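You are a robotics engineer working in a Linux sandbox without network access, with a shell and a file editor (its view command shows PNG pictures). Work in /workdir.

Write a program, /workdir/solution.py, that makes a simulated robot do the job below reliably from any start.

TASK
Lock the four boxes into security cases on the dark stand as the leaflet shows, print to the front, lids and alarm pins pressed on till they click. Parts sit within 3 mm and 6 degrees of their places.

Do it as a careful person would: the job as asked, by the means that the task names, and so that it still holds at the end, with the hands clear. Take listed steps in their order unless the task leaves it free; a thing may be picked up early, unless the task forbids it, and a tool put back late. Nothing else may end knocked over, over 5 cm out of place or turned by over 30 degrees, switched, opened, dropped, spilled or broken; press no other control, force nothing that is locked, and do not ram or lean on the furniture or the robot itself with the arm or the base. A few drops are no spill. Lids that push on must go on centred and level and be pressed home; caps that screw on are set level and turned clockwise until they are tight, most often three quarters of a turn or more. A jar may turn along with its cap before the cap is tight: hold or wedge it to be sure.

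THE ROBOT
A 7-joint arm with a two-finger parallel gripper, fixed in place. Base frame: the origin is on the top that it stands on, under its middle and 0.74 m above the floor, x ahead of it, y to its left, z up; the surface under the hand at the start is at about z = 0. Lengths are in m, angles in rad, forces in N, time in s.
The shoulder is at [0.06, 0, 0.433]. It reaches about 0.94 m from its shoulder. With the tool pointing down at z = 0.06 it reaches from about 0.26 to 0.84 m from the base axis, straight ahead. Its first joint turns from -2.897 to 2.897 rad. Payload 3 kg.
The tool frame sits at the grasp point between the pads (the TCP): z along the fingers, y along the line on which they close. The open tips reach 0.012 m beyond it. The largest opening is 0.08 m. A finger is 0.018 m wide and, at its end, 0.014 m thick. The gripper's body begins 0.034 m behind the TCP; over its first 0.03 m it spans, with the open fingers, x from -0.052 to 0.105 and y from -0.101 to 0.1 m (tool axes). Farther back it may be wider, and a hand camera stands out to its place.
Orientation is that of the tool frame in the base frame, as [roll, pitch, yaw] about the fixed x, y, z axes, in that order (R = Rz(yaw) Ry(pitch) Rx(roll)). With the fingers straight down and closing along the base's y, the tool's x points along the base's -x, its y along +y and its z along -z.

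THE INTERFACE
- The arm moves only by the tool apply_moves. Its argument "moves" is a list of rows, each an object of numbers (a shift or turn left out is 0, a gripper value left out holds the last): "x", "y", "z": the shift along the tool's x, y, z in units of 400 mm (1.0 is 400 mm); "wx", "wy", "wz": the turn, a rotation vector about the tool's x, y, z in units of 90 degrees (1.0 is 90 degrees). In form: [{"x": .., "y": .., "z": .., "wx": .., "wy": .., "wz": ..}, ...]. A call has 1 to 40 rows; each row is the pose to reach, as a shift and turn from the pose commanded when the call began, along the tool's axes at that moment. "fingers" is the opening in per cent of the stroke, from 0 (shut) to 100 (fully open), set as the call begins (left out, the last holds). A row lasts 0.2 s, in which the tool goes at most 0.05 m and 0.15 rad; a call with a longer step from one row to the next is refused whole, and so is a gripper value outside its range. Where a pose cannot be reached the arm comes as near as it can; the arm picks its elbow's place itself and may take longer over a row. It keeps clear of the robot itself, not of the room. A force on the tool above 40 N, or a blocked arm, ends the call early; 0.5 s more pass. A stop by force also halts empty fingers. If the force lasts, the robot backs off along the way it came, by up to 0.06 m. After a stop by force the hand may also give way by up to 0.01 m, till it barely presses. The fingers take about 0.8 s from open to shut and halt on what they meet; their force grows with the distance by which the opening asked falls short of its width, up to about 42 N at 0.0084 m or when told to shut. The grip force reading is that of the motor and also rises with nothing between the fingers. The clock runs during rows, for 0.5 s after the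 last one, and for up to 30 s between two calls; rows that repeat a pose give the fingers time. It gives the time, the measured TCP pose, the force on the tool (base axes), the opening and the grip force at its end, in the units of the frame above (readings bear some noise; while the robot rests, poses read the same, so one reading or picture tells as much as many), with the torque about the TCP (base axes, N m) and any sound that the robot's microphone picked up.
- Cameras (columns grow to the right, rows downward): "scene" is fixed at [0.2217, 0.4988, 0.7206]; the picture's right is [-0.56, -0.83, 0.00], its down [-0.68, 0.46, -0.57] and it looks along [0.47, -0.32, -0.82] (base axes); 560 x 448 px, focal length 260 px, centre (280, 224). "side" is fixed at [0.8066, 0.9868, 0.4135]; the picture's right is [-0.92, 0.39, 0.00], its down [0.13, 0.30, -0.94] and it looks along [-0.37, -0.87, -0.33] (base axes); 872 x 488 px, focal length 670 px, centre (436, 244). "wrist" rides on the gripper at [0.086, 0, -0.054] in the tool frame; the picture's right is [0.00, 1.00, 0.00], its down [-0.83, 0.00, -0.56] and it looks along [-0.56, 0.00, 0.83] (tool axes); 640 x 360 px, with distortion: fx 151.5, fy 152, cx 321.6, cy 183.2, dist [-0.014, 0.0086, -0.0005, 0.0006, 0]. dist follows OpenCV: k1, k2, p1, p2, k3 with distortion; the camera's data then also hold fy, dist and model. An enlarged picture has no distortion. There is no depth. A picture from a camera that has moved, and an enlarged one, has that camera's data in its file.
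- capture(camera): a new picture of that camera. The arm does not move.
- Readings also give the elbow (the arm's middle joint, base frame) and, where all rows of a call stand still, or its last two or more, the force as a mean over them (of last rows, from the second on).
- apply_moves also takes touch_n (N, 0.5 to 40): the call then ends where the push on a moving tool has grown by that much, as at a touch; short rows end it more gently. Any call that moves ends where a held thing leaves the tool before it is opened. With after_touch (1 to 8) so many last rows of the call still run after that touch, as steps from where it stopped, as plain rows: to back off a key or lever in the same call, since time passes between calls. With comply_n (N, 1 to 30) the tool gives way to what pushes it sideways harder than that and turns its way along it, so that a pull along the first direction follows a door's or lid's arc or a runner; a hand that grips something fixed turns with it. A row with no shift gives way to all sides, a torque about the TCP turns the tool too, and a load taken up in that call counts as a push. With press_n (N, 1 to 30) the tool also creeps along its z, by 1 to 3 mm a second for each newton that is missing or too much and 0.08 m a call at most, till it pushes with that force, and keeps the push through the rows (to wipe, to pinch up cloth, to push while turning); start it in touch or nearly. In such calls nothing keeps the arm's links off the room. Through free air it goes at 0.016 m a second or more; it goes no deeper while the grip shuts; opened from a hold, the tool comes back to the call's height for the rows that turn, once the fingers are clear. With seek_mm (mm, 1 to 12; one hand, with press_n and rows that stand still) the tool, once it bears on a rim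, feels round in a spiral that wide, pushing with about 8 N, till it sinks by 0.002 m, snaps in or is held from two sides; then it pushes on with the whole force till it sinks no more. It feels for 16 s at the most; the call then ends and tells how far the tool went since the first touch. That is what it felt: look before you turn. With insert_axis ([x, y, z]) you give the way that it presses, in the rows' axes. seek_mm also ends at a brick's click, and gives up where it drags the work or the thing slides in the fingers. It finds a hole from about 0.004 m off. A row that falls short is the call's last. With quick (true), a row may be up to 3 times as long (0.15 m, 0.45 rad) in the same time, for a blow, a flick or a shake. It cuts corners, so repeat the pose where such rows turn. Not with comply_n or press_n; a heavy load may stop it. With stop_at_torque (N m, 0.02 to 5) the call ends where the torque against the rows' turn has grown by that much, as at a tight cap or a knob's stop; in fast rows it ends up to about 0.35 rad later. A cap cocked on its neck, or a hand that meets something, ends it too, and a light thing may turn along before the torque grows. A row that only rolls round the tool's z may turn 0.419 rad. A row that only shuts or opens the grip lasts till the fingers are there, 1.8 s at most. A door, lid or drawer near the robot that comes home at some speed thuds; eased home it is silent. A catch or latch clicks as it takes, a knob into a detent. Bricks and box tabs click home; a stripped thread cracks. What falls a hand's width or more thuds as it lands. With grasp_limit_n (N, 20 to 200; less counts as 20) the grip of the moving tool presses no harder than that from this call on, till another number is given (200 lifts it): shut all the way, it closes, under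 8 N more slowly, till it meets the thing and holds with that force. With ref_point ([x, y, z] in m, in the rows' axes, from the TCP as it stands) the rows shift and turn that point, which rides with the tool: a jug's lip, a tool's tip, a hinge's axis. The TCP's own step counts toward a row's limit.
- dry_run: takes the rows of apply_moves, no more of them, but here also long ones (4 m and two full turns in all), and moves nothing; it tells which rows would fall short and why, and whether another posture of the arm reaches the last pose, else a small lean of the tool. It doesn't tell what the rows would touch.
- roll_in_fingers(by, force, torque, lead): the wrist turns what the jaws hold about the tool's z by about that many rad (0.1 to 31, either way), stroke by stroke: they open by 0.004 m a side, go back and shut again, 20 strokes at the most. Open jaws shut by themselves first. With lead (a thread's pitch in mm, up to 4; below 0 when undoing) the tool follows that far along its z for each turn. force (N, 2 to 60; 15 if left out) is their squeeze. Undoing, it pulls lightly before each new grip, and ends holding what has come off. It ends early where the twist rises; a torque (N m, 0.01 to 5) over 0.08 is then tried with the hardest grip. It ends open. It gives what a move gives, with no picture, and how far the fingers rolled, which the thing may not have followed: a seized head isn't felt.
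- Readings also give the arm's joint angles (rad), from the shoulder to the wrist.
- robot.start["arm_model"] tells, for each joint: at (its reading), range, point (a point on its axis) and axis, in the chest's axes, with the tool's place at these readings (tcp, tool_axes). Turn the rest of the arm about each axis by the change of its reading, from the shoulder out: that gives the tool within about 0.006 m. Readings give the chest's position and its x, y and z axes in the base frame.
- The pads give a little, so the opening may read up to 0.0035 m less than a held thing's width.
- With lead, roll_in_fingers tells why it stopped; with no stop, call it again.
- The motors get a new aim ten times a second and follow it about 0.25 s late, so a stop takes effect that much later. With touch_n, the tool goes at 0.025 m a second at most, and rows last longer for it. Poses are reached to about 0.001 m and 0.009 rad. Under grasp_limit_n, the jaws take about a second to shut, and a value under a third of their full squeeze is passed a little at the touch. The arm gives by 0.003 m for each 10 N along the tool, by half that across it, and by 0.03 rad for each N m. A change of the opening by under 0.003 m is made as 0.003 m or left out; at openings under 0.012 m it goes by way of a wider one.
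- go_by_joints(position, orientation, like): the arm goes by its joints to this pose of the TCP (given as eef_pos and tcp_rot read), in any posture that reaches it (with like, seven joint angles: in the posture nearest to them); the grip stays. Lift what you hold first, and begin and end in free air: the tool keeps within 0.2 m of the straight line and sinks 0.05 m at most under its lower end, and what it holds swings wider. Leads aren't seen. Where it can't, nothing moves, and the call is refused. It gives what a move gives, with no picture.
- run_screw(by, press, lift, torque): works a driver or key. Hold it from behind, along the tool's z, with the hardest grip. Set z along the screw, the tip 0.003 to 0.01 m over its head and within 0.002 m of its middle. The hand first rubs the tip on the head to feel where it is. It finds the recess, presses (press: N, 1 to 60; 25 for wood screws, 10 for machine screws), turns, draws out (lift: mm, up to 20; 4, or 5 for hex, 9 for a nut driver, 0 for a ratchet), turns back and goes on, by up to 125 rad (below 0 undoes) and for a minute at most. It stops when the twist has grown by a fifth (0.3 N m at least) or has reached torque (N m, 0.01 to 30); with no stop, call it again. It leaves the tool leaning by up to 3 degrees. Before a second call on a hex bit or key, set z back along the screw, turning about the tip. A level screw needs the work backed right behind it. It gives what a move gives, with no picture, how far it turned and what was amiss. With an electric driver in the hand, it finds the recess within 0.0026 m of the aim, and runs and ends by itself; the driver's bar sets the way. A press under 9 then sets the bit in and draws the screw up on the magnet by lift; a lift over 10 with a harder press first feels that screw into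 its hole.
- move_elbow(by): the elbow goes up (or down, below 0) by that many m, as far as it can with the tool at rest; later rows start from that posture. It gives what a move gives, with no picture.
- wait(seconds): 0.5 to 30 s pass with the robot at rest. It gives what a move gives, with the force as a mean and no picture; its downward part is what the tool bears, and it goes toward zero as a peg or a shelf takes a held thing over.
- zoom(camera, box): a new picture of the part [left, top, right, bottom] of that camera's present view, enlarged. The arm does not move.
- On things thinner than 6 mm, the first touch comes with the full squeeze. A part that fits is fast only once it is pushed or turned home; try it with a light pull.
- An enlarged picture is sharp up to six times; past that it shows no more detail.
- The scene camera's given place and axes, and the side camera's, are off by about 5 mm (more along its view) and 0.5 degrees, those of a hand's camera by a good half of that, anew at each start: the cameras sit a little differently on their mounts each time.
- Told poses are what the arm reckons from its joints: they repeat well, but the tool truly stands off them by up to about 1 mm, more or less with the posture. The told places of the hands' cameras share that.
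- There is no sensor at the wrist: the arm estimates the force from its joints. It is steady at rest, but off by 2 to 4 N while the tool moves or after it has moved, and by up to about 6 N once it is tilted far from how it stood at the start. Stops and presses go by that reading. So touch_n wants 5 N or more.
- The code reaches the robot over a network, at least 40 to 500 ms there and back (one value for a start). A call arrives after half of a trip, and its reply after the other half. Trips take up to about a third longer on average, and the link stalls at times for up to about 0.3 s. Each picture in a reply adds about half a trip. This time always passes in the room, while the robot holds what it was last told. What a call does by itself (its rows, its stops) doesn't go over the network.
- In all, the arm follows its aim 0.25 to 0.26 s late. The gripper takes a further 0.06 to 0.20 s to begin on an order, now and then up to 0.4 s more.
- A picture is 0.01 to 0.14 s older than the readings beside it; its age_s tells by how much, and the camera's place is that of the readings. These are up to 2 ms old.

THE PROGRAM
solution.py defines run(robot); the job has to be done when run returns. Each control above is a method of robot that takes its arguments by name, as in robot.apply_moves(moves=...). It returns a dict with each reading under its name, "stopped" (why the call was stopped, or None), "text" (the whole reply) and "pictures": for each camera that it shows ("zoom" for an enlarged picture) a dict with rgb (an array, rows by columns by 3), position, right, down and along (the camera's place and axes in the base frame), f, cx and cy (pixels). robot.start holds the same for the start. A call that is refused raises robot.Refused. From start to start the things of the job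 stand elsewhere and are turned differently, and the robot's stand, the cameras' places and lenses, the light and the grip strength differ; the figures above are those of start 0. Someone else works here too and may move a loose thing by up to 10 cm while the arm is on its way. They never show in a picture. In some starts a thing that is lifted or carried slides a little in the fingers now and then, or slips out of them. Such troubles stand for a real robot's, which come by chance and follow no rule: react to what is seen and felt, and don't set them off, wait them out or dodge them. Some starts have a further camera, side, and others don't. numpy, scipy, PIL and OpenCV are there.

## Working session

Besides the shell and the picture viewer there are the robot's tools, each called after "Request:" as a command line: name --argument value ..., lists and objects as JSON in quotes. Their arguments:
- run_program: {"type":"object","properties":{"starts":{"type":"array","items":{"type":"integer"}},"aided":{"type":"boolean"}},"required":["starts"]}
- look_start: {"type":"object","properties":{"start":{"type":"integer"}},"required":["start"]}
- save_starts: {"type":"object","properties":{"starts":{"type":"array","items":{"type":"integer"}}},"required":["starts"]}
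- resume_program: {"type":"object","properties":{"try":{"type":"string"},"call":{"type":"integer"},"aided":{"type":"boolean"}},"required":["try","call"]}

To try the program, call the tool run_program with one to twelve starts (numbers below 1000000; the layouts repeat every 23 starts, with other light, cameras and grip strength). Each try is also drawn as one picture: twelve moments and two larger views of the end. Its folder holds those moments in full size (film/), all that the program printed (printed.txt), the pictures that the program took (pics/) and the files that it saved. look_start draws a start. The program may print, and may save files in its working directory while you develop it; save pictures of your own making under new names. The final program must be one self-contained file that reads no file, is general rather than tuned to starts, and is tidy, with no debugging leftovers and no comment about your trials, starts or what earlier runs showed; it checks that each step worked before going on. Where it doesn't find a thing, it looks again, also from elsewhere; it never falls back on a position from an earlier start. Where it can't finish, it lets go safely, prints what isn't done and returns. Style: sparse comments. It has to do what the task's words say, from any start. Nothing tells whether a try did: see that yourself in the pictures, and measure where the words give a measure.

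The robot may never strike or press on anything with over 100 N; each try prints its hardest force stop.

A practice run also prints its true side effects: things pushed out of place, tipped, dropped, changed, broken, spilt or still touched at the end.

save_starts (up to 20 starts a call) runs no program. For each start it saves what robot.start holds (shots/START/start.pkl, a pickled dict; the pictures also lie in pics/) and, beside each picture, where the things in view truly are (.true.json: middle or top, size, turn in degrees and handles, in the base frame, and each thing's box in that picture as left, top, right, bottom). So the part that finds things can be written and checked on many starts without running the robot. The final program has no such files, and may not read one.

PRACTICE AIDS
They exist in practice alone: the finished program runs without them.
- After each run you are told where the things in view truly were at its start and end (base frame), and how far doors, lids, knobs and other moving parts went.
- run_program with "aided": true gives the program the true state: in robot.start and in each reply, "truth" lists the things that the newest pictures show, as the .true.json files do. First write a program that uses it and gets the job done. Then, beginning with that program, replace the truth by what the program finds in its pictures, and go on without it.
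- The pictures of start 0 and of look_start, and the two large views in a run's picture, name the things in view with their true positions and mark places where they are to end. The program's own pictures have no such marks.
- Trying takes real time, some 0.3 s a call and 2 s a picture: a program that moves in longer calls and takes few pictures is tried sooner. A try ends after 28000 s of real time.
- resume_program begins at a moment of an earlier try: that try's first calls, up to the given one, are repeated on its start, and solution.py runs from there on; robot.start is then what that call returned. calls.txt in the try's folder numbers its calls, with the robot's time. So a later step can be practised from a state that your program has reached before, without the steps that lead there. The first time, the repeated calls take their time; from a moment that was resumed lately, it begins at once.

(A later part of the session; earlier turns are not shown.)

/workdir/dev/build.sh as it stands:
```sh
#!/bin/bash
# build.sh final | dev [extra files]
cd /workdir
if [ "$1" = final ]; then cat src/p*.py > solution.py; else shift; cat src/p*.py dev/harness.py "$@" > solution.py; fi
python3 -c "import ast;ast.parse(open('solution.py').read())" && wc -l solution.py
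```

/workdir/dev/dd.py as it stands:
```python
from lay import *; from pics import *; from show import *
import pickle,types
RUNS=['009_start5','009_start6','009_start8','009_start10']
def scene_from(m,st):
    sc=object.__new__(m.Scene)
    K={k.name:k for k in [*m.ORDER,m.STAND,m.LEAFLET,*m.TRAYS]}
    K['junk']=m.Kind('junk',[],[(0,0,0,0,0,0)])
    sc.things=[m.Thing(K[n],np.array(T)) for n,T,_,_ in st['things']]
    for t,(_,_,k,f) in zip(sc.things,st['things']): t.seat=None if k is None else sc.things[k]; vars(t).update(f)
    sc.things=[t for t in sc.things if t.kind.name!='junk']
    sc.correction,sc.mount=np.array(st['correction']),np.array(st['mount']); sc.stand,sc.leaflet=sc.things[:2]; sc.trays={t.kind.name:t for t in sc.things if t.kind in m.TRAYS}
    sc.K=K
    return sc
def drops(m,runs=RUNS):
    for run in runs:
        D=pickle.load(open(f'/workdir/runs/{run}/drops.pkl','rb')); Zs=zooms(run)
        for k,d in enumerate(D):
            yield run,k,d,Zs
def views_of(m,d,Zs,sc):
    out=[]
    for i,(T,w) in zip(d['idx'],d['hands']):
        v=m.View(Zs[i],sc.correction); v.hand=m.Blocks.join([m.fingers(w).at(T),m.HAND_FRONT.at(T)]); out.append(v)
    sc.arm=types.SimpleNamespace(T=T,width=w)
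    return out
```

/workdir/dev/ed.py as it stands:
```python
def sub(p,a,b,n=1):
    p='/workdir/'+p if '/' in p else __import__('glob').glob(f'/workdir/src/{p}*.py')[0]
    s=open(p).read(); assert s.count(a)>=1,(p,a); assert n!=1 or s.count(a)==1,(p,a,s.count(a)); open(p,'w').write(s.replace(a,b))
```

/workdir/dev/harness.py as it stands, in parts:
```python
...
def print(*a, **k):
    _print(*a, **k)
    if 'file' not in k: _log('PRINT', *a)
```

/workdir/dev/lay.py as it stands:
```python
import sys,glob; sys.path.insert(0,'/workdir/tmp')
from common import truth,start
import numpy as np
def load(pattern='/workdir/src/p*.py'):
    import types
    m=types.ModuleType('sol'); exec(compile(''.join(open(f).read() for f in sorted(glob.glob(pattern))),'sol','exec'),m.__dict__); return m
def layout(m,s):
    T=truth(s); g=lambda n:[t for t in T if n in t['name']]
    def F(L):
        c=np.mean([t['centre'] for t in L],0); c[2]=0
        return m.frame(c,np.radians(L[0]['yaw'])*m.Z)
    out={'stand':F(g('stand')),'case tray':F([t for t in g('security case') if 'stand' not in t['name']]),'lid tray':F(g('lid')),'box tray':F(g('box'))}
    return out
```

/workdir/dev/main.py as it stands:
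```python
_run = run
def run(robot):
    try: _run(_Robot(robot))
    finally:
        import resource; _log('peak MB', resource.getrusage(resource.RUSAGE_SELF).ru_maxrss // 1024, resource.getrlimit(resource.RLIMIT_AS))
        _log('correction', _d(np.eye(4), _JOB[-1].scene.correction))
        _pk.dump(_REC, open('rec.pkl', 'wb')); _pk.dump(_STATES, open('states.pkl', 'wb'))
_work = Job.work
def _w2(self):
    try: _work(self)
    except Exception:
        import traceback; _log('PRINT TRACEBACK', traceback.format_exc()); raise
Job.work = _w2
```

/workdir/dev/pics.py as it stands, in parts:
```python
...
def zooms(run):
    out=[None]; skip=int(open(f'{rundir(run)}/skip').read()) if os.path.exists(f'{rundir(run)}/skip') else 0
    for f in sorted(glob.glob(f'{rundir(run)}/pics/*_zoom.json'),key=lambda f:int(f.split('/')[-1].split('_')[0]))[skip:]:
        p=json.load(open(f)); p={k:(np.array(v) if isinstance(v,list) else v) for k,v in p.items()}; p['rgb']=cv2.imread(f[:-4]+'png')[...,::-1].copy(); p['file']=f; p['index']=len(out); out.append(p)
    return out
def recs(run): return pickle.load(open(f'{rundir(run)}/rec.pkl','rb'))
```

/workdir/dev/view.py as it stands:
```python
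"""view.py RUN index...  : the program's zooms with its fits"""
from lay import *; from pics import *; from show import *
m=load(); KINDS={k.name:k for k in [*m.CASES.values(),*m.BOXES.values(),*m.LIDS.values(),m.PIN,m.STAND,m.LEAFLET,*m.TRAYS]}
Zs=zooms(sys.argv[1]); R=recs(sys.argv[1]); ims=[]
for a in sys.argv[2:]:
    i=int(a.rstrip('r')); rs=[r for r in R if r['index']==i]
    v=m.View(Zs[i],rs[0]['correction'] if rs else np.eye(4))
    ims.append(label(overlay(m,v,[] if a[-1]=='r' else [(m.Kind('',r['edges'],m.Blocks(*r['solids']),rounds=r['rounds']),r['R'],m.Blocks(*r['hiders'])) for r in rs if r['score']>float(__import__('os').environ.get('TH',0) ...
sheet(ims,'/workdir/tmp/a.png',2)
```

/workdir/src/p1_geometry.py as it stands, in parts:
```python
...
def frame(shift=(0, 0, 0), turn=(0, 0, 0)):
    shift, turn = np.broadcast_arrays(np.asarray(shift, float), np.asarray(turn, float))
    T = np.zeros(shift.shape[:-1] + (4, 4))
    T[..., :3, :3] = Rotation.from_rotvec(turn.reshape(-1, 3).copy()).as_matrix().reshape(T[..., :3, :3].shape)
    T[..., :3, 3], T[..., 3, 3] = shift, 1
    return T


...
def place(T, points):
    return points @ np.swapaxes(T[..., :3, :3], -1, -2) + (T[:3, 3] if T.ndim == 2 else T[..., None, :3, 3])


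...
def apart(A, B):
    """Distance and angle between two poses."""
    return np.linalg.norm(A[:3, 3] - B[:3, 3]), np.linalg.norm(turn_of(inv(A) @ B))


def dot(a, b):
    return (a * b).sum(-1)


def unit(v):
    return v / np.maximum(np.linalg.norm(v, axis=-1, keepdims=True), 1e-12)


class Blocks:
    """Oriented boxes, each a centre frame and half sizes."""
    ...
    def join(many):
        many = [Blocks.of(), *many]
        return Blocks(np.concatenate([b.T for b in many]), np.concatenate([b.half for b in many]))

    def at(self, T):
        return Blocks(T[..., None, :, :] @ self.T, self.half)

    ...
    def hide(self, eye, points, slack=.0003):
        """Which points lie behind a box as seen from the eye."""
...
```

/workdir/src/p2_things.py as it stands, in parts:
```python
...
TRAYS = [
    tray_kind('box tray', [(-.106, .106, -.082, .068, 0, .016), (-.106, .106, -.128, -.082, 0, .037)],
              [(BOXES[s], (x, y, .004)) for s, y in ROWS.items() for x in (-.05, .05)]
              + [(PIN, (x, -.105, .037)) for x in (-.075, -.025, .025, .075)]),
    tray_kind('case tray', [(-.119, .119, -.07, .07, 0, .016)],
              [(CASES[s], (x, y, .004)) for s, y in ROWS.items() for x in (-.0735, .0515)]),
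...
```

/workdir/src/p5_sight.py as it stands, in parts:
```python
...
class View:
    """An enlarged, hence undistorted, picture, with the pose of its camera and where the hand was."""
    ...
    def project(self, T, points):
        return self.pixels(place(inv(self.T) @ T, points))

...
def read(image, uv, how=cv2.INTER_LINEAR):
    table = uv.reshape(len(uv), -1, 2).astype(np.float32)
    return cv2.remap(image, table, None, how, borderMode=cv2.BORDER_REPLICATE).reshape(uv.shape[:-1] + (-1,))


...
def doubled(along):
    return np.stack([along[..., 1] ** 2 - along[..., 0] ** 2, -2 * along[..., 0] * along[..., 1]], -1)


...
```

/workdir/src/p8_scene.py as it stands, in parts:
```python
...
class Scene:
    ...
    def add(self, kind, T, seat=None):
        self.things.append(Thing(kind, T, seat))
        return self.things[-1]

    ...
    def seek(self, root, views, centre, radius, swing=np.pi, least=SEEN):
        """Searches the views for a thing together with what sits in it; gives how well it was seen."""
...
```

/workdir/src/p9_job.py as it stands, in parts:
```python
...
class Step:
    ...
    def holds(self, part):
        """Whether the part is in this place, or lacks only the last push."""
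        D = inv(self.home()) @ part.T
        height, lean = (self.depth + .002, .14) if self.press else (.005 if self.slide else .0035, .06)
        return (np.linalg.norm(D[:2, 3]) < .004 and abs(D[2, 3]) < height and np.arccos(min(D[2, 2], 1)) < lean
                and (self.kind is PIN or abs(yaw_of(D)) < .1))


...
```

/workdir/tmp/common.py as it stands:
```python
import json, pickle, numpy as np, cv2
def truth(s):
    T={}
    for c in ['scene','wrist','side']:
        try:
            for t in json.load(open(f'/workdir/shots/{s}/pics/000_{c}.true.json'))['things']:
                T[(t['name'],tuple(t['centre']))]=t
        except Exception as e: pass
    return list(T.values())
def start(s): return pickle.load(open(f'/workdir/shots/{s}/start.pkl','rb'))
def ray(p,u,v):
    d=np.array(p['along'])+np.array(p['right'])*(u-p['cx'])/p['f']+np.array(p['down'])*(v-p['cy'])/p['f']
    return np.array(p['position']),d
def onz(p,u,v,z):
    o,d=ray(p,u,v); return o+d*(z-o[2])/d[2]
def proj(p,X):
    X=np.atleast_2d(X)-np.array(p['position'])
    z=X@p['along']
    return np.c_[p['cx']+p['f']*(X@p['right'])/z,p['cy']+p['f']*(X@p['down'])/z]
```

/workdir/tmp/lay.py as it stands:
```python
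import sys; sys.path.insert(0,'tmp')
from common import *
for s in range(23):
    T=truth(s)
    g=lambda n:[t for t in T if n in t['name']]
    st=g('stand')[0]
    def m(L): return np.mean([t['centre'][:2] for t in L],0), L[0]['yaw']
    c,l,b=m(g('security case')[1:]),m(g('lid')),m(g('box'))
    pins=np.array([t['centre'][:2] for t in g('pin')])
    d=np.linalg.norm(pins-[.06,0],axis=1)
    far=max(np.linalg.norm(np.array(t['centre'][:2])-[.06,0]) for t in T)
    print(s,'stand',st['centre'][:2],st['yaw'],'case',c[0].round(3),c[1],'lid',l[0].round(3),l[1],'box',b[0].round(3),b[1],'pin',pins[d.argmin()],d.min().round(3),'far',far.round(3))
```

```bash
cd /workdir; sed -n 1,16p runs/039_start248/log.txt | cut -c1-170; sed -n 124,131p runs/039_start248/log.txt | cut -c1-170; sed -n 322,338p runs/037_start248/log.txt | cut -c1-170; sed -n 196,206p runs/037_start248/calls.txt;  sed -n 590,622p runs/039_start248/log.txt | cut -c1-170; ls runs/039_start248/pics | head -5; ls runs/039_start248/pics/*zoom.json | wc -l; grep -o "see\[[0-9]*\]" runs/039_start248/log.txt | tail -1
```

```text
== advance after call 0
  #1 t397 n2 z194.7   [-0.5 -0.2  0.1  0.   0.   2. ] F [-1. -0. -2.] w71.7
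search_round tall lid [658.  66.   0.]
  #2 t402 swing [693. 125. 249.] [ 1.2  1.3 -1.4  1.6  1.1  1.4  1.7] dq 0.06 w71.7
  #4 t406 n4 z297.0   [ 0.4 -0.3 -0.6 -4.5  2.2 -0.1] F [-1.  0. -2.] w71.7
  #6 t411 swing [690.  84. 287.] [ 0.3  0.6 -0.1  1.6 -0.   1.3 -0.4] dq 0.01 w71.7
  #8 t417 swing [729.  66. 234.] [ 0.1  0.7 -0.   1.5  0.   1.1 -3.1] dq 0.0 w71.7
  see[1] stand 0.64 [-0.7  0.2 -0.  -0.1 -0.7  1.9] f248 [458.1 142.8  -2. ] -135.9
  see[2] stand 0.73 [-0.1 -0.1  0.3 -0.1 -0.3  4.9] f250 [457.5 142.7  -1.7] -135.7
  see[3] stand 0.63 [-1.1 -0.  -0.2  0.  -0.1  4.3] f294 [458.2 143.3  -2.2] -135.7
  see[1] case tray 0.72 [ 0.5  0.9  0.2 -0.  -0.  -1.1] f248 [676.2 322.6  -2.3] -135.0
  see[2] case tray 0.86 [ 1.9 -0.3  0.4 -0.1  0.   1.7] f250 [674.4 322.5  -2.1] -134.8
  see[3] case tray 0.80 [ 0.9  0.8  0.3 -0.2  0.  -0.8] f294 [675.8 322.5  -2.2] -134.9
  see[1] lid tray 0.81 [ 0.1  2.2 -1.1  0.   0.1 -0.3] f248 [579.5  40.6  -1.1] -134.9
  see[2] lid tray 0.80 [ 0.9  1.5 -0.9  0.1  0.   0.4] f250 [578.5  40.6  -0.9] -134.9
  see[3] lid tray 0.81 [ 0.3  2.6 -1.2  0.1  0.1 -1.4] f294 [579.7  40.2  -1.2] -135.0
  (search_round cpu 55.1)
  #91 t904 n2 z204.1   [ 0.2 -0.1 -0.1  2.9  1.  -3.8] F [-0.  0. -2.] w71.3
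search_round tall lid [323. -70.  -1.]
  #92 EXTRA the held thing left the tool; the commanded pose is now the measured one ['heard: thud']
  #92 t907 swing [510. -78. 224.] [-0.4 -0.2  0.2  2.8 -0.   0.8 -0.2] dq 1.12 w25.1
PRINT the arm was stopped on its way
  #93 t908 n1 z223.8   [ 0.5  0.2 -0.7  0.  -0.  -0. ] F [-1.  2. -1.] w0.0
== advance after call 93
== advance after call 193
pick tall lid cost 0.64 tcp [11.  0. 14.] x [-0. -1.  0.]
  #194 t375 n2 z148.6   [ 0.2  0.1 -0.4  1.3 -1.3  2.9] F [-1.  1. -3.] w45.8
  #195 t377 swing [652.  59. 141.] [ 0.   0.6  0.1  2.  -0.1  0.5  0.9] dq 0.01 w45.8
  #196 t379 n4 z86.0 o80  [-0.2  0.2  0.5 -4.   1.1  0.2] F [-2.  1.  1.] w79.6
  see[45] tall lid 0.61 [ 0.7  0.  -1.1 -0.9  0.1 -4.1] f603 [658.6  65.9  10.9] -135.0
  #198 t381 n3 z44.9 o80  [ 0.3 -0.1  0.2 -4.7  0.5  4.3] F [-0.  0. -0.] w79.6
  #199 t382 n5 z24.9   [ 0.   0.1  0.7 -6.1 -0.9  4.3] F [-1.  0.  1.] w79.6 9
  #200 t384 n1 z24.9 o0  [-0.1  0.1  0.7 -6.1 -0.9  4.3] F [-1.  0.  1.] w71.7
put 
  #201 EXTRA stopped in row 4: the held thing left the tool; the commanded pose is now the measured one ['stopped in row 4: the held thing left the tool; the commanded po
  #201 t386 n7 z147.9  FAIL [ -0.3   0.1 -51.5  -1.2  -0.2   2.3] F [-0. -0. -2.] w0.0
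PRINT the part slipped out of the fingers
  #202 t387 n1 z96.4   [ 0.   0.1 -0.1 -0.  -0.   0. ] F [ 0. -0. -2.] w0.0
== advance after call 202
  #203 t388 n5 z177.1   [-0.4 -0.3  0.7  0.1 -3.   0. ] F [ 0.  1. -2.] w0.0
search_round tall lid [658.  66.   0.]
196 382.3 s apply_moves
197 383.9 s apply_moves
198 385.9 s apply_moves
199 386.7 s apply_moves
200 388.4 s apply_moves
201 393.3 s apply_moves
202 395.4 s go_by_joints
203 398.2 s go_by_joints
204 398.4 s zoom
205 403.0 s go_by_joints
206 405.0 s go_by_joints
  see[148] tall lid 0.80 [ 0.3  0.4 -0.   0.1 -0.1  0.4] f501 [571.2 -21.9  11.7] -135.0
  see[149] tall lid 0.76 [-1.5  0.1  0.1  0.1  0.3 -0.5] f602 [ 356.4 -208.5    3.7] 63.6
  #345 t2037 swing [ 431. -143.  390.] [-0.6 -0.6  0.3  2.8  0.6  0.5 -0.8] dq 0.01 w31.9
  see[150] leaflet 0.93 [  2.1  -3.    2.4  -2.4   0.7 -23.6] f211 [571.4 -87.8   2.4] -136.0
  see[150] leaflet 0.60 [11.1  4.8 -1.5 -2.7 -6.3 73. ] f211 [593.3 -79.   -1.5] -137.3
  see[150] leaflet 0.46 [ 0.9 -8.8 -0.5  0.4 -1.1 63.2] f211 [613.3 -65.7  -0.5] -141.3
  see[151] leaflet 0.93 [10.9 -5.2  2.4 -2.   0.6 35.8] f204 [571.5 -87.8   2.4] -136.0
  see[151] leaflet 0.68 [11.   0.1 -0.6 -2.5 -4.3 65.2] f204 [590.5 -79.3  -0.6] -137.8
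  see[151] leaflet 0.46 [ 0.3 -8.3  0.1  0.8 -0.3 61.7] f204 [614.1 -65.8   0.1] -141.4
  #348 t2042 swing [ 605. -110.  353.] [-0.6  0.1  0.4  2.3 -0.4  0.7 -1.9] dq 0.07 w31.9
  see[152] leaflet 0.67 [-6.7 -2.  -1.2  0.8  1.3 19.2] f168 [ 562.3 -106.2   -1.2] -133.5
  see[152] leaflet 0.57 [ -5.7   5.1   1.4  -3.2  -0.  -74.3] f168 [ 550.6 -119.4    1.4] -135.5
  see[152] leaflet 0.33 [-1.   3.3 -0.7 -1.3 -0.1 81.4] f168 [ 581.8 -146.5   -0.7] -140.3
  see[153] leaflet 0.68 [-8.6 -2.8 -0.8 -0.7  0.9 18. ] f163 [ 563.1 -104.3   -0.8] -133.6
  see[153] leaflet 0.58 [ -5.2   5.    1.3  -3.3  -0.1 -74.3] f163 [ 550.2 -119.7    1.3] -135.5
  see[153] leaflet 0.40 [-2.   7.4 -0.1 -0.6 -0.  45.5] f163 [661.3   3.   -0.1] -138.9
  (review cpu 8.8)
== advance after call 350
pick tall lid cost 1.17 tcp [11.  0. 14.] x [ 0. -1. -0.]
  #351 t2048 swing [ 362. -198.   91.] [-0.6  0.4 -0.   2.8 -0.  -0.  -3.2] dq 0.03 w31.9
  #352 t2049 n1 z91.2 o80  [ 0.2 -0.3 -0.2  0.5  2.   3.7] F [-0. -0. -1.] w79.9
  see[154] tall lid 0.76 [ 0.9 -1.2 -1.6 -0.4  0.5 -2.8] f603 [ 357.8 -208.2    5.6] 63.4
  #354 t2051 n3 z49.6 o80  [-0.7 -0.2  0.1  1.1  2.1  6.5] F [-1. -0. -0.] w79.9
  #355 t2053 n7 z19.6   [-0.1  0.4  0.4  1.1  2.1  6.5] F [-2. -0.  0.] w79.9 9
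  #356 t2054 n1 z19.6 o0  [-0.2  0.4  0.4  1.9  1.7 -2.5] F [-2.  0. -0.] w71.7
put 
  #357 t2058 n7 z157.6   [ 0.   0.4  0.1  1.9  1.7 -2.5] F [-1. -0. -2.] w71.7
  #358 t2064 swing [438.  69. 151.] [ 0.2  0.2 -0.   2.7  0.1  0.2  0.9] dq 0.03 w71.7
  held[155] tall lid 0.69 [ 0.6  0.2  1.4 -0.2 -1.3 -0.3] True
  see[155] stand 0.58 [ 0.3 -0.5 -2.1  0.5  1.3 -0.1] f397 [456.9 143.9  -2.1] -135.9
  see[155] tall case 0.69 [-0.   0.1 -0.2  0.2  0.2  2.2] f397 [445.2  77.    5.6] -135.9
  #360 t2068 n2 z145.9   [ 0.5  0.1  0.1 -4.1  3.3  1.9] F [-1. -1. -1.] w71.7
  #361 t2071 n8 z125.9   [-0.3  0.   0.6 -4.1  3.3  1.9] F [-2. -0. -1.] w71.7 8
239_zoom.json
239_zoom.png
244_zoom.json
244_zoom.png
246_zoom.json
165
see[165]
```

```bash
cd /workdir/dev; python view.py 039_start248 67 68 74 75 89 154; grep -n -E "box tray 0\.[5-9]" ../runs/039_start248/log.txt | tail -12 | cut -c1-150
```

```text
454:  see[114] box tray 0.75 [ 2.2 -0.7  0.3 -0.1 -0.2 -6.4] f217 [ 302.3 -100.3    0.3] -134.9
455:  see[115] box tray 0.75 [ 1.1  0.6 -0.8  0.1 -0.1 -5.5] f242 [ 304.1 -100.4   -0.8] -134.8
456:  see[116] box tray 0.65 [-0.8 -1.  -0.6 -0.1  0.3 -2.1] f293 [304.3 -97.9  -0.6] -134.6
475:  see[121] box tray 0.70 [-0.2  0.7 -0.7 -4.8  6.8 24.7] f411 [304.4 -99.2  -0.7] -134.6
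504:  see[126] box tray 0.74 [ 1.2 -1.3 -0.1 -0.1 -0.1 -4.4] f218 [302.7 -99.1  -0.1] -134.9
505:  see[127] box tray 0.74 [ 0.8  0.7 -0.8  0.1 -0.1 -4.2] f242 [ 304.3 -100.3   -0.8] -134.9
506:  see[128] box tray 0.68 [ 0.4 -0.2 -0.8  0.  -0.3 -4.6] f259 [304.  -99.4  -0.8] -134.9
525:  see[133] box tray 0.70 [-0.5  0.8 -1.1 -4.3  5.5 33.6] f408 [304.4 -99.5  -1.1] -134.7
554:  see[138] box tray 0.68 [-0.9 -0.9  0.  -0.1 -0.  -0.6] f217 [304.4 -98.2   0. ] -134.7
555:  see[139] box tray 0.71 [ 0.4 -0.4 -0.6 -0.  -0.3 -5. ] f242 [303.9 -99.5  -0.6] -134.9
556:  see[140] box tray 0.75 [ 0.5  0.6 -0.9  0.1 -0.1 -4.9] f242 [ 304.4 -100.3   -0.9] -134.9
579:  see[146] box tray 0.72 [-0.3 -0.6 -1.7 -1.5  8.8 31.9] f357 [303.4 -98.1  -1.7] -134.7
```

View /workdir/tmp/a.png

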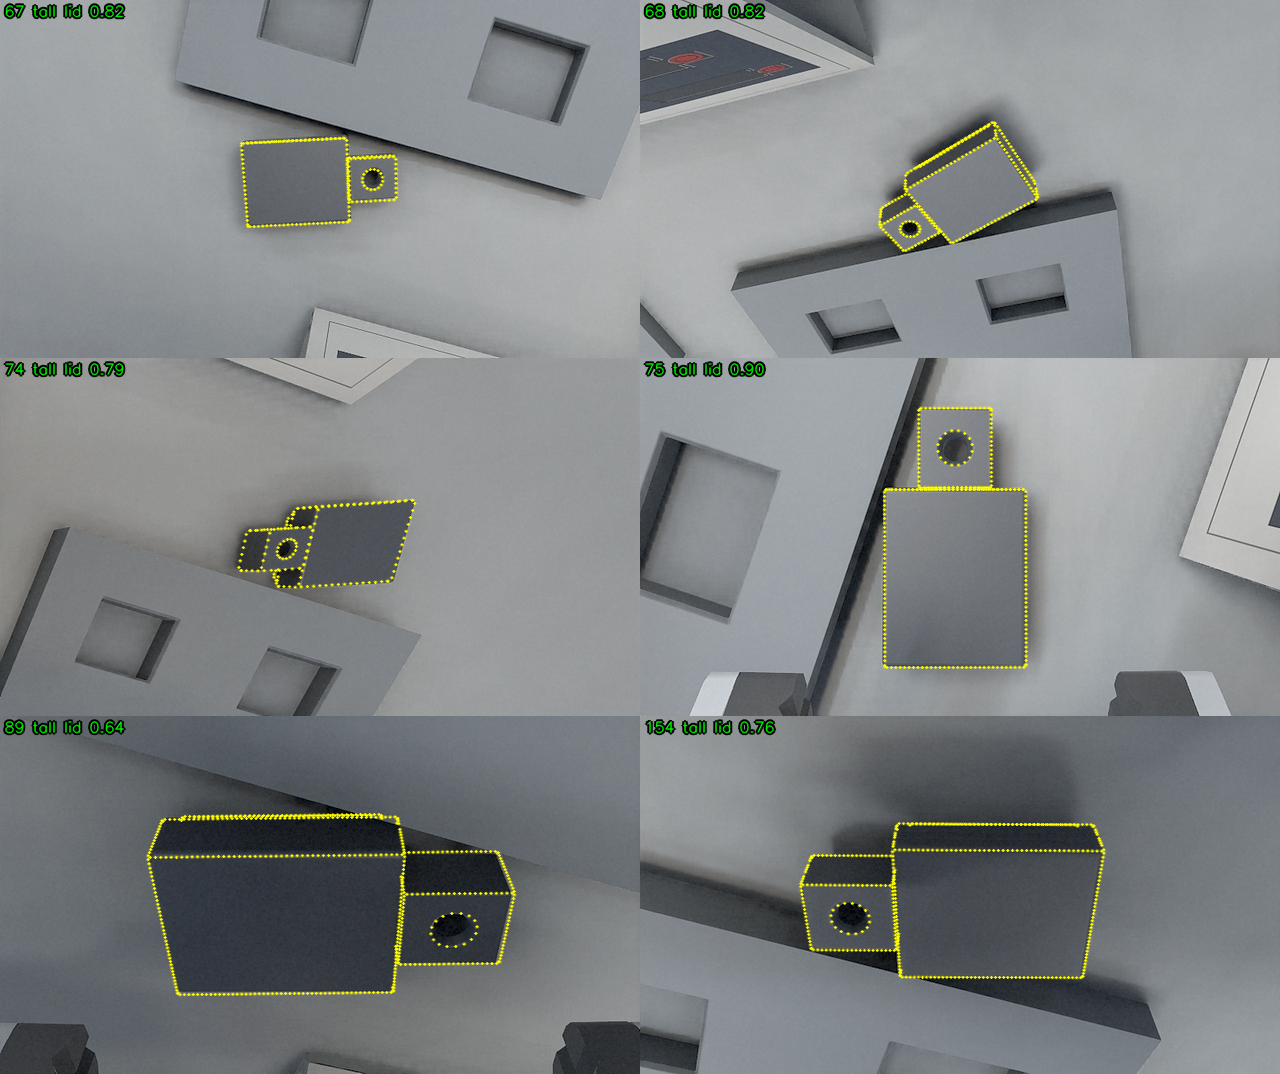

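```bash
cd /workdir/dev; TH=.6 python view.py 039_start248 114 115 116 121 120 122
```

```text
(no output)
```

View /workdir/tmp/a.png

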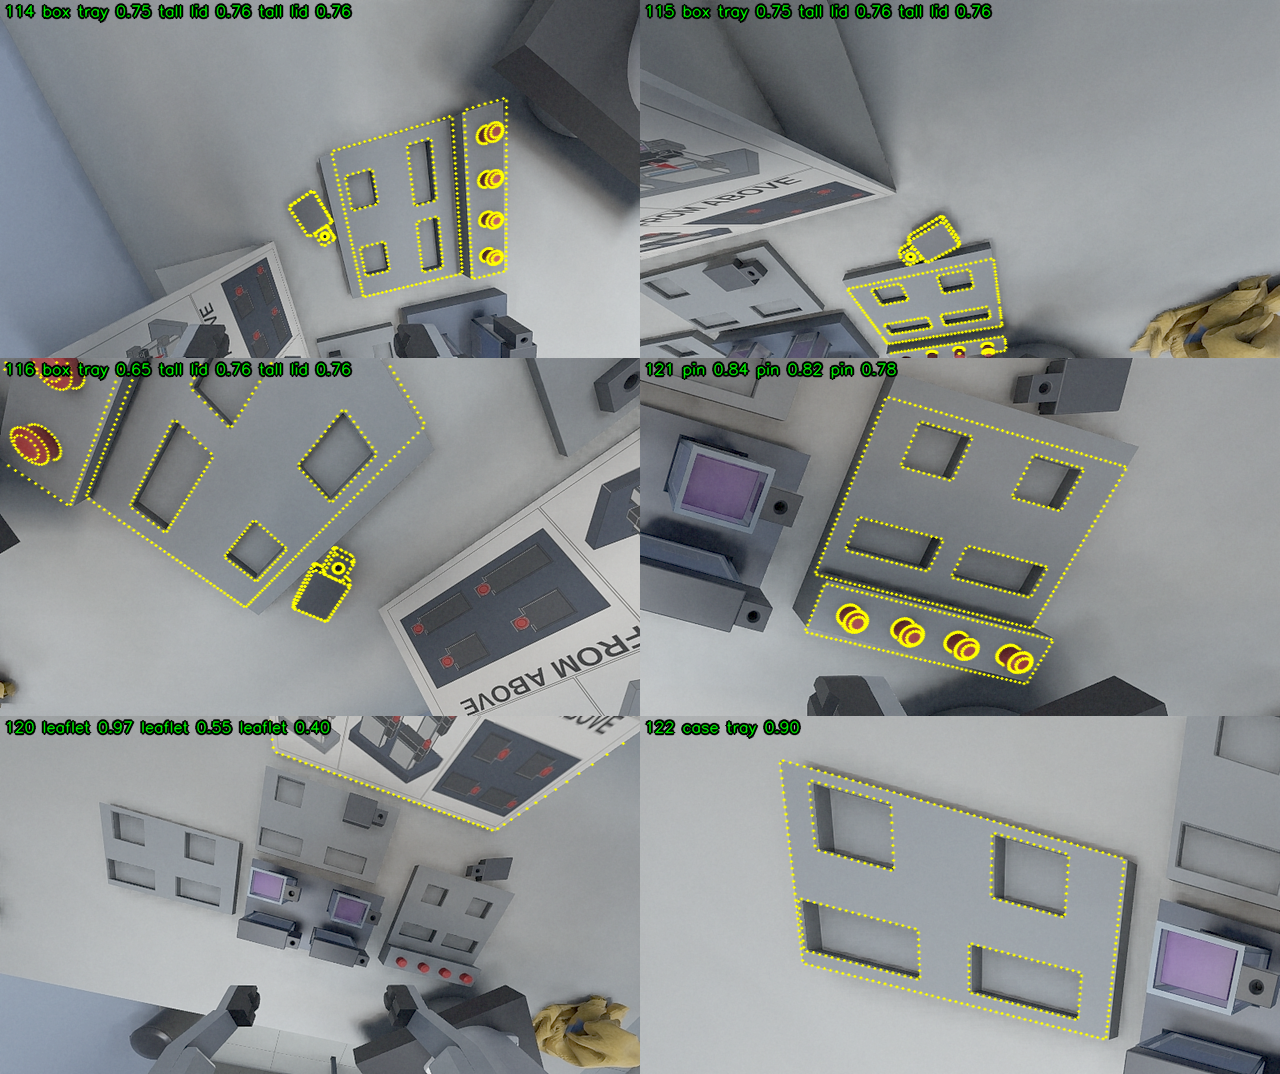

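```bash
cd /workdir/dev; cat > trayedge.py <<'EOF'
from dd import *
m=load(); np.set_printoptions(suppress=True,linewidth=220,precision=2)
K={k.name:k for k in [m.STAND,*m.TRAYS]}
offs=np.arange(-.006,.0261,.001); acc={}
for run in ['039_start248','037_start244','037_start231','038_start244','037_start248','037_start239']:
    Zs=zooms(run); n={}
    for r in recs(run):
        if r['kind'] in K and r['score']>.68 and r['index'] and r['index']<len(Zs) and n.get(r['kind'],0)<8:
            v=m.View(Zs[r['index']],r['correction'])
            if v.f<330: continue
            n[r['kind']]=n.get(r['kind'],0)+1; k=K[r['kind']]; T=r['R']
            hid=m.Blocks.join([m.Blocks(*r['hiders']),m.Blocks(*r['solids']).at(T)])
            for j,(C,h) in enumerate(zip(k.hull.T,k.hull.half)):
                for ax in (0,1):
                    for sg in (-1,1):
                        row=[]
                        for o in offs:
                            p=np.tile(C[:3,3]+h[2]*m.Z,(40,1)); p[:,ax]+=sg*(h[ax]+o); p[:,1-ax]+=np.linspace(-.9,.9,40)*h[1-ax]
                            uv=v.project(T,p); al=m.unit(v.project(T,p+1e-4*np.eye(3)[1-ax])-uv)
                            ok=v.holds(uv)&~hid.hide(v.T[:3,3],m.place(T,p+.0006*m.Z))
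                            row.append(m.dot(m.read(v.field,uv),m.doubled(al))[ok].mean() if ok.sum()>8 else np.nan)
                        acc.setdefault((r['kind'],j,'xy'[ax],sg),[]).append(row)
for key,rows in acc.items():
    mean=np.nanmean(rows,0); k=np.argsort(-np.nan_to_num(mean))[:3]
    print(key,len(rows),[(round(offs[i]*1e3),round(mean[i],2)) for i in k])
EOF
timeout 500 python trayedge.py 2>&1 | sed 's/np.float64//g'
```

```text
/workdir/dev/trayedge.py:24: RuntimeWarning: Mean of empty slice
  mean=np.nanmean(rows,0); k=np.argsort(-np.nan_to_num(mean))[:3]
('lid tray', 0, 'x', -1) 32 [(-1, (0.66)), (0, (0.65)), (1, (0.52))]
('lid tray', 0, 'x', 1) 32 [(0, (0.64)), (1, (0.59)), (-1, (0.42))]
('lid tray', 0, 'y', -1) 32 [(0, (0.85)), (-1, (0.8)), (1, (0.76))]
('lid tray', 0, 'y', 1) 32 [(0, (0.58)), (3, (0.57)), (25, (0.55))]
('box tray', 0, 'x', -1) 19 [(0, (0.95)), (-1, (0.94)), (1, (0.88))]
('box tray', 0, 'x', 1) 19 [(-1, (0.78)), (0, (0.69)), (-2, (0.67))]
('box tray', 0, 'y', -1) 19 [(-6, (0.88)), (-5, (0.85)), (-4, (0.83))]
('box tray', 0, 'y', 1) 19 [(17, (0.8)), (16, (0.76)), (18, (0.71))]
('box tray', 1, 'x', -1) 19 [(-1, (0.82)), (0, (0.82)), (1, (0.74))]
('box tray', 1, 'x', 1) 19 [(-1, (0.56)), (0, (0.52)), (-2, (0.36))]
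('box tray', 1, 'y', -1) 19 [(-3, (0.72)), (-4, (0.67)), (-2, (0.59))]
('box tray', 1, 'y', 1) 19 [(2, (0.98)), (3, (0.96)), (1, (0.92))]
('stand', 0, 'x', -1) 47 [(0, (0.88)), (-1, (0.81)), (1, (0.8))]
('stand', 0, 'x', 1) 47 [(0, (0.87)), (-1, (0.81)), (1, (0.78))]
('stand', 0, 'y', -1) 47 [(0, (0.84)), (1, (0.77)), (-1, (0.77))]
('stand', 0, 'y', 1) 47 [(0, (0.88)), (1, (0.85)), (-1, (0.84))]
('case tray', 0, 'x', -1) 32 [(0, (0.86)), (-1, (0.85)), (1, (0.75))]
('case tray', 0, 'x', 1) 32 [(3, (0.95)), (4, (0.92)), (10, (0.88))]
('case tray', 0, 'y', -1) 32 [(0, (0.69)), (-1, (0.58)), (1, (0.54))]
('case tray', 0, 'y', 1) 32 [(0, (0.89)), (-1, (0.86)), (1, (0.84))]
```

```bash
cd /workdir/dev; cat > trayedge2.py <<'EOF'
from dd import *
m=load(); np.set_printoptions(suppress=True,linewidth=220,precision=2)
K={k.name:k for k in m.TRAYS}
scans={('box tray','rack back'):(1,np.arange(-.09,-.069,.001),np.arange(.012,.042,.001),(-.095,.095)),
       ('box tray','rack front'):(1,np.arange(-.133,-.118,.001),np.arange(.028,.042,.001),(-.095,.095)),
       ('box tray','back'):(1,np.arange(.078,.092,.001),np.arange(.010,.022,.001),(-.095,.095)),
       ('box tray','left'):(0,np.arange(-.111,-.099,.001),np.arange(.010,.022,.001),(-.07,.07)),
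       ('box tray','right'):(0,np.arange(.099,.111,.001),np.arange(.010,.022,.001),(-.07,.07)),
       ('case tray','right'):(0,np.arange(.113,.128,.001),np.arange(.010,.022,.001),(-.06,.06)),
       ('case tray','left'):(0,np.arange(-.126,-.113,.001),np.arange(.010,.022,.001),(-.06,.06)),
       ('lid tray','back'):(1,np.arange(.059,.073,.001),np.arange(.006,.018,.001),(-.11,.11))}
acc={}
for run in ['039_start248','037_start244','037_start231','038_start244','037_start248','037_start239','037_start230','037_start233','037_start234','037_start235','037_start237','037_start243','037_start247','037_start251','032_start86']:
    Zs=zooms(run); n={}
    for r in recs(run):
        if r['kind'] in K and r['score']>.62 and r['index'] and r['index']<len(Zs) and n.get(r['kind'],0)<5 and Zs[r['index']]['f']>280:
            v=m.View(Zs[r['index']],r['correction']); n[r['kind']]=n.get(r['kind'],0)+1; T=r['R']; hid=m.Blocks(*r['hiders'])
            for key,(ax,cs,zs,span) in scans.items():
                if key[0]!=r['kind']: continue
                p=np.zeros((len(zs),len(cs),30,3)); p[...,ax]=cs[None,:,None]; p[...,2]=zs[:,None,None]; p[...,1-ax]=np.linspace(*span,30); P=p.reshape(-1,3)
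                uv=v.project(T,P); al=m.unit(v.project(T,P+1e-4*np.eye(3)[1-ax])-uv); ok=v.holds(uv)
                s=(m.dot(m.read(v.field,uv),m.doubled(al))*ok).reshape(p.shape[:3]).sum(-1)
                a=acc.setdefault(key,[0,0]); a[0]=a[0]+s; a[1]=a[1]+ok.reshape(p.shape[:3]).sum(-1)
for key,(s,c) in acc.items():
    ax,cs,zs,_=scans[key]; M=s/np.maximum(c,1); k=np.argsort(-M.ravel())[:6]
    print(key,c.max()//30,[(int(round(cs[i%len(cs)]*1e3)),int(round(zs[i//len(cs)]*1e3)),float(round(M.ravel()[i],2))) for i in k])
    if key[1]=='rack back': print((cs*1e3).round().astype(int)); [print(int(round(z*1e3)),(row*100).round().astype(int)) for z,row in zip(zs,M)]
EOF
timeout 560 python trayedge2.py 2>&1
```

```text
('case tray', 'right') 43 [(121, 14, 0.9), (120, 12, 0.9), (121, 13, 0.9), (122, 16, 0.9), (121, 15, 0.89), (120, 13, 0.89)]
('case tray', 'left') 39 [(-118, 16, 0.56), (-119, 15, 0.56), (-119, 16, 0.56), (-120, 15, 0.56), (-117, 17, 0.56), (-121, 14, 0.55)]
('lid tray', 'back') 43 [(65, 13, 0.62), (65, 14, 0.62), (66, 15, 0.62), (65, 12, 0.62), (66, 11, 0.62), (65, 16, 0.62)]
('box tray', 'rack back') 41 [(-80, 38, 0.97), (-80, 37, 0.97), (-79, 39, 0.97), (-79, 38, 0.97), (-79, 40, 0.97), (-80, 39, 0.97)]
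[-90 -89 -88 -87 -86 -85 -84 -83 -82 -81 -80 -79 -78 -77 -76 -75 -74 -73 -72 -71 -70]
12 [44 44 44 43 44 51 58 67 74 75 74 72 71 73 74 72 68 62 52 39 27]
13 [44 44 45 44 43 48 56 65 73 75 75 73 71 72 74 73 70 65 56 42 29]
14 [44 44 46 45 43 46 55 63 71 75 75 74 72 71 74 74 72 67 59 47 32]
15 [44 45 46 46 44 45 52 62 69 74 75 75 73 72 73 74 73 70 62 51 36]
16 [43 45 46 47 45 45 51 59 67 72 74 75 74 73 74 75 74 71 66 55 41]
17 [41 46 46 48 47 45 49 58 65 69 73 75 75 74 75 75 75 73 68 59 46]
18 [40 45 47 48 48 46 49 57 63 67 71 74 75 75 75 75 75 74 71 63 50]
19 [39 43 48 49 49 47 49 56 62 66 69 73 75 76 76 76 75 75 73 66 54]
20 [38 42 47 50 50 48 49 56 62 65 67 70 73 76 76 76 76 75 74 69 58]
21 [38 41 47 51 52 50 50 55 62 64 66 67 71 75 77 77 76 75 74 71 61]
22 [37 40 46 52 54 52 51 56 61 63 65 65 68 73 77 77 77 76 74 72 64]
23 [36 39 44 51 55 55 53 57 60 61 63 64 65 70 75 77 76 75 74 72 66]
24 [33 38 42 49 56 58 55 59 60 59 61 63 63 67 73 76 76 75 74 72 68]
25 [29 36 40 47 55 60 58 61 62 59 59 62 62 66 71 75 76 74 74 73 69]
26 [25 32 39 44 53 61 62 64 65 60 58 60 61 64 70 74 76 75 74 73 70]
27 [22 27 35 42 51 60 64 67 69 63 57 58 59 63 68 73 75 76 75 74 71]
28 [20 23 30 39 48 58 66 71 73 66 58 56 57 60 66 71 74 76 76 74 71]
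29 [19 20 26 35 44 55 65 73 78 71 60 55 55 58 63 69 73 75 75 74 71]
30 [17 18 22 30 40 52 64 73 83 77 64 55 53 56 61 67 72 74 74 73 71]
31 [15 16 19 25 35 47 61 73 85 84 70 58 53 54 59 65 70 74 74 73 70]
32 [13 14 16 20 29 42 57 73 86 89 78 62 54 52 57 63 68 73 74 73 70]
33 [13 12 14 17 24 36 52 70 86 92 86 70 56 51 54 60 65 70 73 73 70]
34 [14 11 11 14 19 29 46 66 85 93 91 79 61 51 52 56 62 67 71 72 70]
35 [15 12 10 10 14 22 37 60 83 94 95 87 68 53 51 53 58 63 67 70 69]
36 [17 13 10  9 10 16 28 52 79 94 96 93 78 57 51 52 55 60 65 67 68]
37 [18 14 11  9  8 11 20 41 74 93 97 96 86 66 53 52 53 57 62 65 67]
38 [20 16 12  9  7  8 13 30 64 90 97 97 91 75 58 53 52 55 60 64 66]
39 [21 17 13 10  8  7  9 20 51 85 97 97 94 82 65 55 52 53 57 62 64]
40 [22 19 15 11  9  7  7 13 37 74 94 97 94 85 72 60 54 52 54 59 62]
41 [23 21 17 13 11  9  7  9 25 58 89 96 95 87 77 66 58 53 52 55 59]
('box tray', 'rack front') 39 [(-125, 37, 0.73), (-124, 39, 0.73), (-124, 38, 0.72), (-125, 36, 0.72), (-125, 38, 0.71), (-124, 40, 0.7)]
('box tray', 'back') 40 [(85, 16, 0.81), (85, 17, 0.81), (85, 15, 0.8), (85, 18, 0.8), (85, 14, 0.79), (85, 19, 0.78)]
('box tray', 'left') 44 [(-106, 16, 0.94), (-105, 15, 0.94), (-105, 16, 0.94), (-106, 17, 0.94), (-105, 14, 0.93), (-106, 15, 0.93)]
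('box tray', 'right') 37 [(105, 16, 0.48), (104, 17, 0.48), (106, 15, 0.47), (103, 18, 0.45), (102, 19, 0.44), (107, 14, 0.44)]
```

```bash
cd /workdir/dev; python - <<'EOF'
from ed import sub
sub('p2', "[(-.106, .106, -.082, .068, 0, .016), (-.106, .106, -.128, -.082, 0, .037)]", "[(-.1055, .1055, -.08, .085, 0, .016), (-.1055, .1055, -.125, -.08, 0, .037)]")
sub('p2', "[(-.119, .119, -.07, .07, 0, .016)]", "[(-.119, .121, -.07, .07, 0, .016)]")
EOF
head -30 s2.py; cat fakes.sh; ls ../shots | wc -l; sed -n 1,40p fake.py
```

```text
from lay import *
import time
m=load(); globals().update({k:v for k,v in m.__dict__.items() if not k.startswith('__')})
np.set_printoptions(suppress=True,linewidth=200)
for s in map(int,sys.argv[1:]):
    L=layout(m,s); S=start(s); out=f'{s:2d}'
    for cam in ('scene','wrist'):
        t0=time.time(); v=View(S['pictures'][cam],np.eye(4)); out+=' | '+cam
        for tr,items in TRAYS.items():
            group=[(tr,np.eye(4))]+[(k,frame(p)) for k,p in items]
            c=search(v,group,L['stand'][:3,3],.45,np.arange(72)*np.pi/36,.004)
            good=[apart(T,L[tr.name])[0]<.03 and apart(T,L[tr.name])[1]<.1 for T in c]
            out+=' '+tr.name[0]+':'+(str(good.index(True)) if any(good) else '-')
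        c=search(v,[(LEAFLET,np.eye(4))],place(L['lid tray'],np.array([.06,.09,0])),.1,yaw_of(L['lid tray'])+np.arange(-12,13)*.035,.004)
        r=[locate(v,LEAFLET,T,(.012,.012,.004,.03,.01,.05),Blocks.of()) for T in c]; T,sc=max(r,key=lambda r:r[1]); D=inv(L['lid tray'])@T
        out+=f' leaf {sc:.2f} {(D[:3,3]*1e3).round()} {np.degrees(turn_of(D)).round()}'
    print(out,round(time.time()-t0,1),flush=True)
#!/bin/bash
export OMP_NUM_THREADS=1 OPENBLAS_NUM_THREADS=1
cd /workdir; echo "$@" | tr ' ' '\n' | xargs -P2 -n1 timeout 560 python3 dev/fake.py 2>&1 | grep -v '^done\|^TROUBLE'
86
"""kinematic stand-in for the robot, to catch exceptions and try the planner: no vision"""
import sys,time; sys.path.insert(0,'/workdir/dev')
from lay import *
import os
D=f'/tmp/fk{os.getpid()}'; os.makedirs(D,exist_ok=True); os.chdir(D)
import types
def go(s):
    m=types.ModuleType('sol'); exec(compile(open('/workdir/solution.py').read(),'/workdir/solution.py','exec'),m.__dict__)
    Rot=m.Rotation
    class R:
        class Refused(Exception): pass
        def __init__(r):
            r.start=dict(start(s)); r.start['truth']=truth(s); r.q=np.array(r.start['joint angles']); r.T=m.forward(r.q)[0]; r.w=.08; r.t=0; r.last_open=.08
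        def rep(r,text=''): return dict(eef_pos=r.T[:3,3],tcp_rot=Rot.from_matrix(r.T[:3,:3]).as_euler('xyz'),wrist_force=np.zeros(3),grip_width=r.w,stopped=None,text=text or 'time_s: 0',time_s=r.t,**{'joint angles':r.q})
        def apply_moves(r,moves,fingers=None,**k):
            assert 1<=len(moves)<=40
            T0=r.T; P=T0
            for mv in moves:
                T=T0@m.frame([mv[a]*.4 for a in 'xyz'],[mv['w'+a]*np.pi/2 for a in 'xyz']); d,a=m.apart(P,T); assert d<.05 and a<.15,(d,a); P=T
                q=m.track(T,r.q)
                if q is None or np.abs(q-r.q).max()>.6: print('   unreachable row',T[:3,3].round(3)); break
                r.q,r.T=q,T; r.t+=.2
            r.t+=.8
            if fingers is None and 'touch_n' not in k and len(moves)<=3 and moves[-1]['z']>.005: return r.rep('heard: snap')
            if fingers is not None:
                r.w=fingers*.0008 if fingers else r.hold(); r.last_open=r.w
            return r.rep()
        def hold(r): return r.last_open-.012 if r.last_open<.0799 else .072
        def go_by_joints(r,position,orientation,like):
            r.t+=1.2+np.abs(r.q-like).max()*1.3; r.q=np.array(like); r.T=m.forward(r.q)[0]; return r.rep()
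        def zoom(r,camera,box):
            r.t+=.6; p=dict(r.start['pictures']['wrist']); p['rgb']=p['rgb'][:20,:20]; return dict(pictures=dict(zoom=p),text='')
    m._locate=lambda view,kind,T,*a:(T,1); m.Scene.find_held=lambda *a:True; m.Scene.calibrate=lambda *a:True
    LL=layout(m,s); LL['leaflet']=LL['lid tray']@m.frame((.1,.075,0))
    def seek(self,root,*a):
        if not root.troubles: self.shift(root,LL[root.kind.name])
        return 1
    m.Scene.seek=seek
    m.View.__init__.__globals__['edge_field']=lambda im:(im[...,:2],1)
    r=R(); t0=time.time()
```

```bash
cd /workdir/dev; cat > s3.py <<'EOF'
"""s3.py START...: first-picture detection of the box tray and case tray, old and new models"""
from lay import *
import time
M=[load('/workdir/bak/src_0310/p*.py'),load()]
for s in map(int,sys.argv[1:]):
    S=start(s); out=f'{s:4d}'
    for m in M:
        L=layout(m,s); sc=object.__new__(m.Scene); sc.things=[]; sc.trays={}
        views=[m.View(p) for p in S['pictures'].values()]
        for kind in m.TRAYS[:1]:
            tray=sc.add(kind,np.eye(4))
            for part,spot in kind.parts: sc.add(part,m.frame(spot),tray)
            score=sc.seek(tray,views,.15*m.X,.84,least=0); d,a=m.apart(tray.T,L[kind.name])
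            out+=f' | {score:.2f} {d*1e3:4.0f} {a:.2f}'
    print(out,flush=True)
EOF
export OMP_NUM_THREADS=1 OPENBLAS_NUM_THREADS=1; timeout 560 python s3.py $(seq 1000 1011) > ../tmp/s3a.txt 2>&1 & OMP_NUM_THREADS=1 timeout 560 python s3.py $(seq 1012 1022) > ../tmp/s3b.txt 2>&1; wait; cat ../tmp/s3a.txt ../tmp/s3b.txt
```

```text
1000 | 0.60    4 0.00 | 0.65    5 0.00
1001 | 0.59   15 0.00 | 0.61   11 0.00
1002 | 0.51    8 0.00 | 0.53    7 0.00
1003 | 0.60    3 0.01 | 0.62    4 0.00
1004 | 0.62    4 0.00 | 0.66    4 0.01
1005 | 0.39    7 0.01 | 0.57    4 0.03
1006 | 0.66    9 0.00 | 0.69    9 0.00
1007 | 0.44    8 0.01 | 0.46    4 0.01
1008 | 0.59    9 0.00 | 0.61   10 0.00
1009 | 0.56    4 0.00 | 0.59    3 0.01
1010 | 0.58    2 0.00 | 0.61    2 0.00
1011 | 0.63    7 0.01 | 0.66    8 0.00
1012 | 0.62    5 0.02 | 0.64    4 0.02
1013 | 0.68    3 0.00 | 0.71    4 0.00
1014 | 0.60    8 0.00 | 0.41   14 0.00
1015 | 0.53   15 0.01 | 0.54   15 0.01
1016 | 0.67    5 0.00 | 0.70    4 0.00
1017 | 0.64    3 0.00 | 0.69    4 0.00
1018 | 0.55    9 0.00 | 0.57   10 0.00
1019 | 0.57    5 0.02 | 0.59    5 0.02
1020 | 0.63    9 0.00 | 0.66    8 0.01
1021 | 0.63    6 0.01 | 0.65    5 0.01
1022 | 0.55    8 0.00 | 0.62    8 0.00
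```

```bash
cd /workdir; cp -r src bak/src_0515; dev/build.sh dev dev/main.py; cat dev/sum.sh
```

```text
2084 solution.py
#!/bin/bash
# sum.sh RUN : events only
for r in "$@"; do echo "=== $r"; grep -n 'PRINT\|HUNT\|EXTRA\|REFUSED\|^pick\|^regrasp\|^push_home\|^search_round\|^review\|^correction' /workdir/runs/$r/log.txt | sed "s/'stops so far[^']*',\? \?//; s/'hardest press[^']*',\? \?//" | grep -v "EXTRA None \['heard: snap',\? \?\]\|EXTRA None \[\]" | sed 's/; commanded pose is now the measured one//; s/ tcp \[.*\] x \[[^]]*\]//' | cut -c1-${W:-150} | head -${N:-70}; done
```

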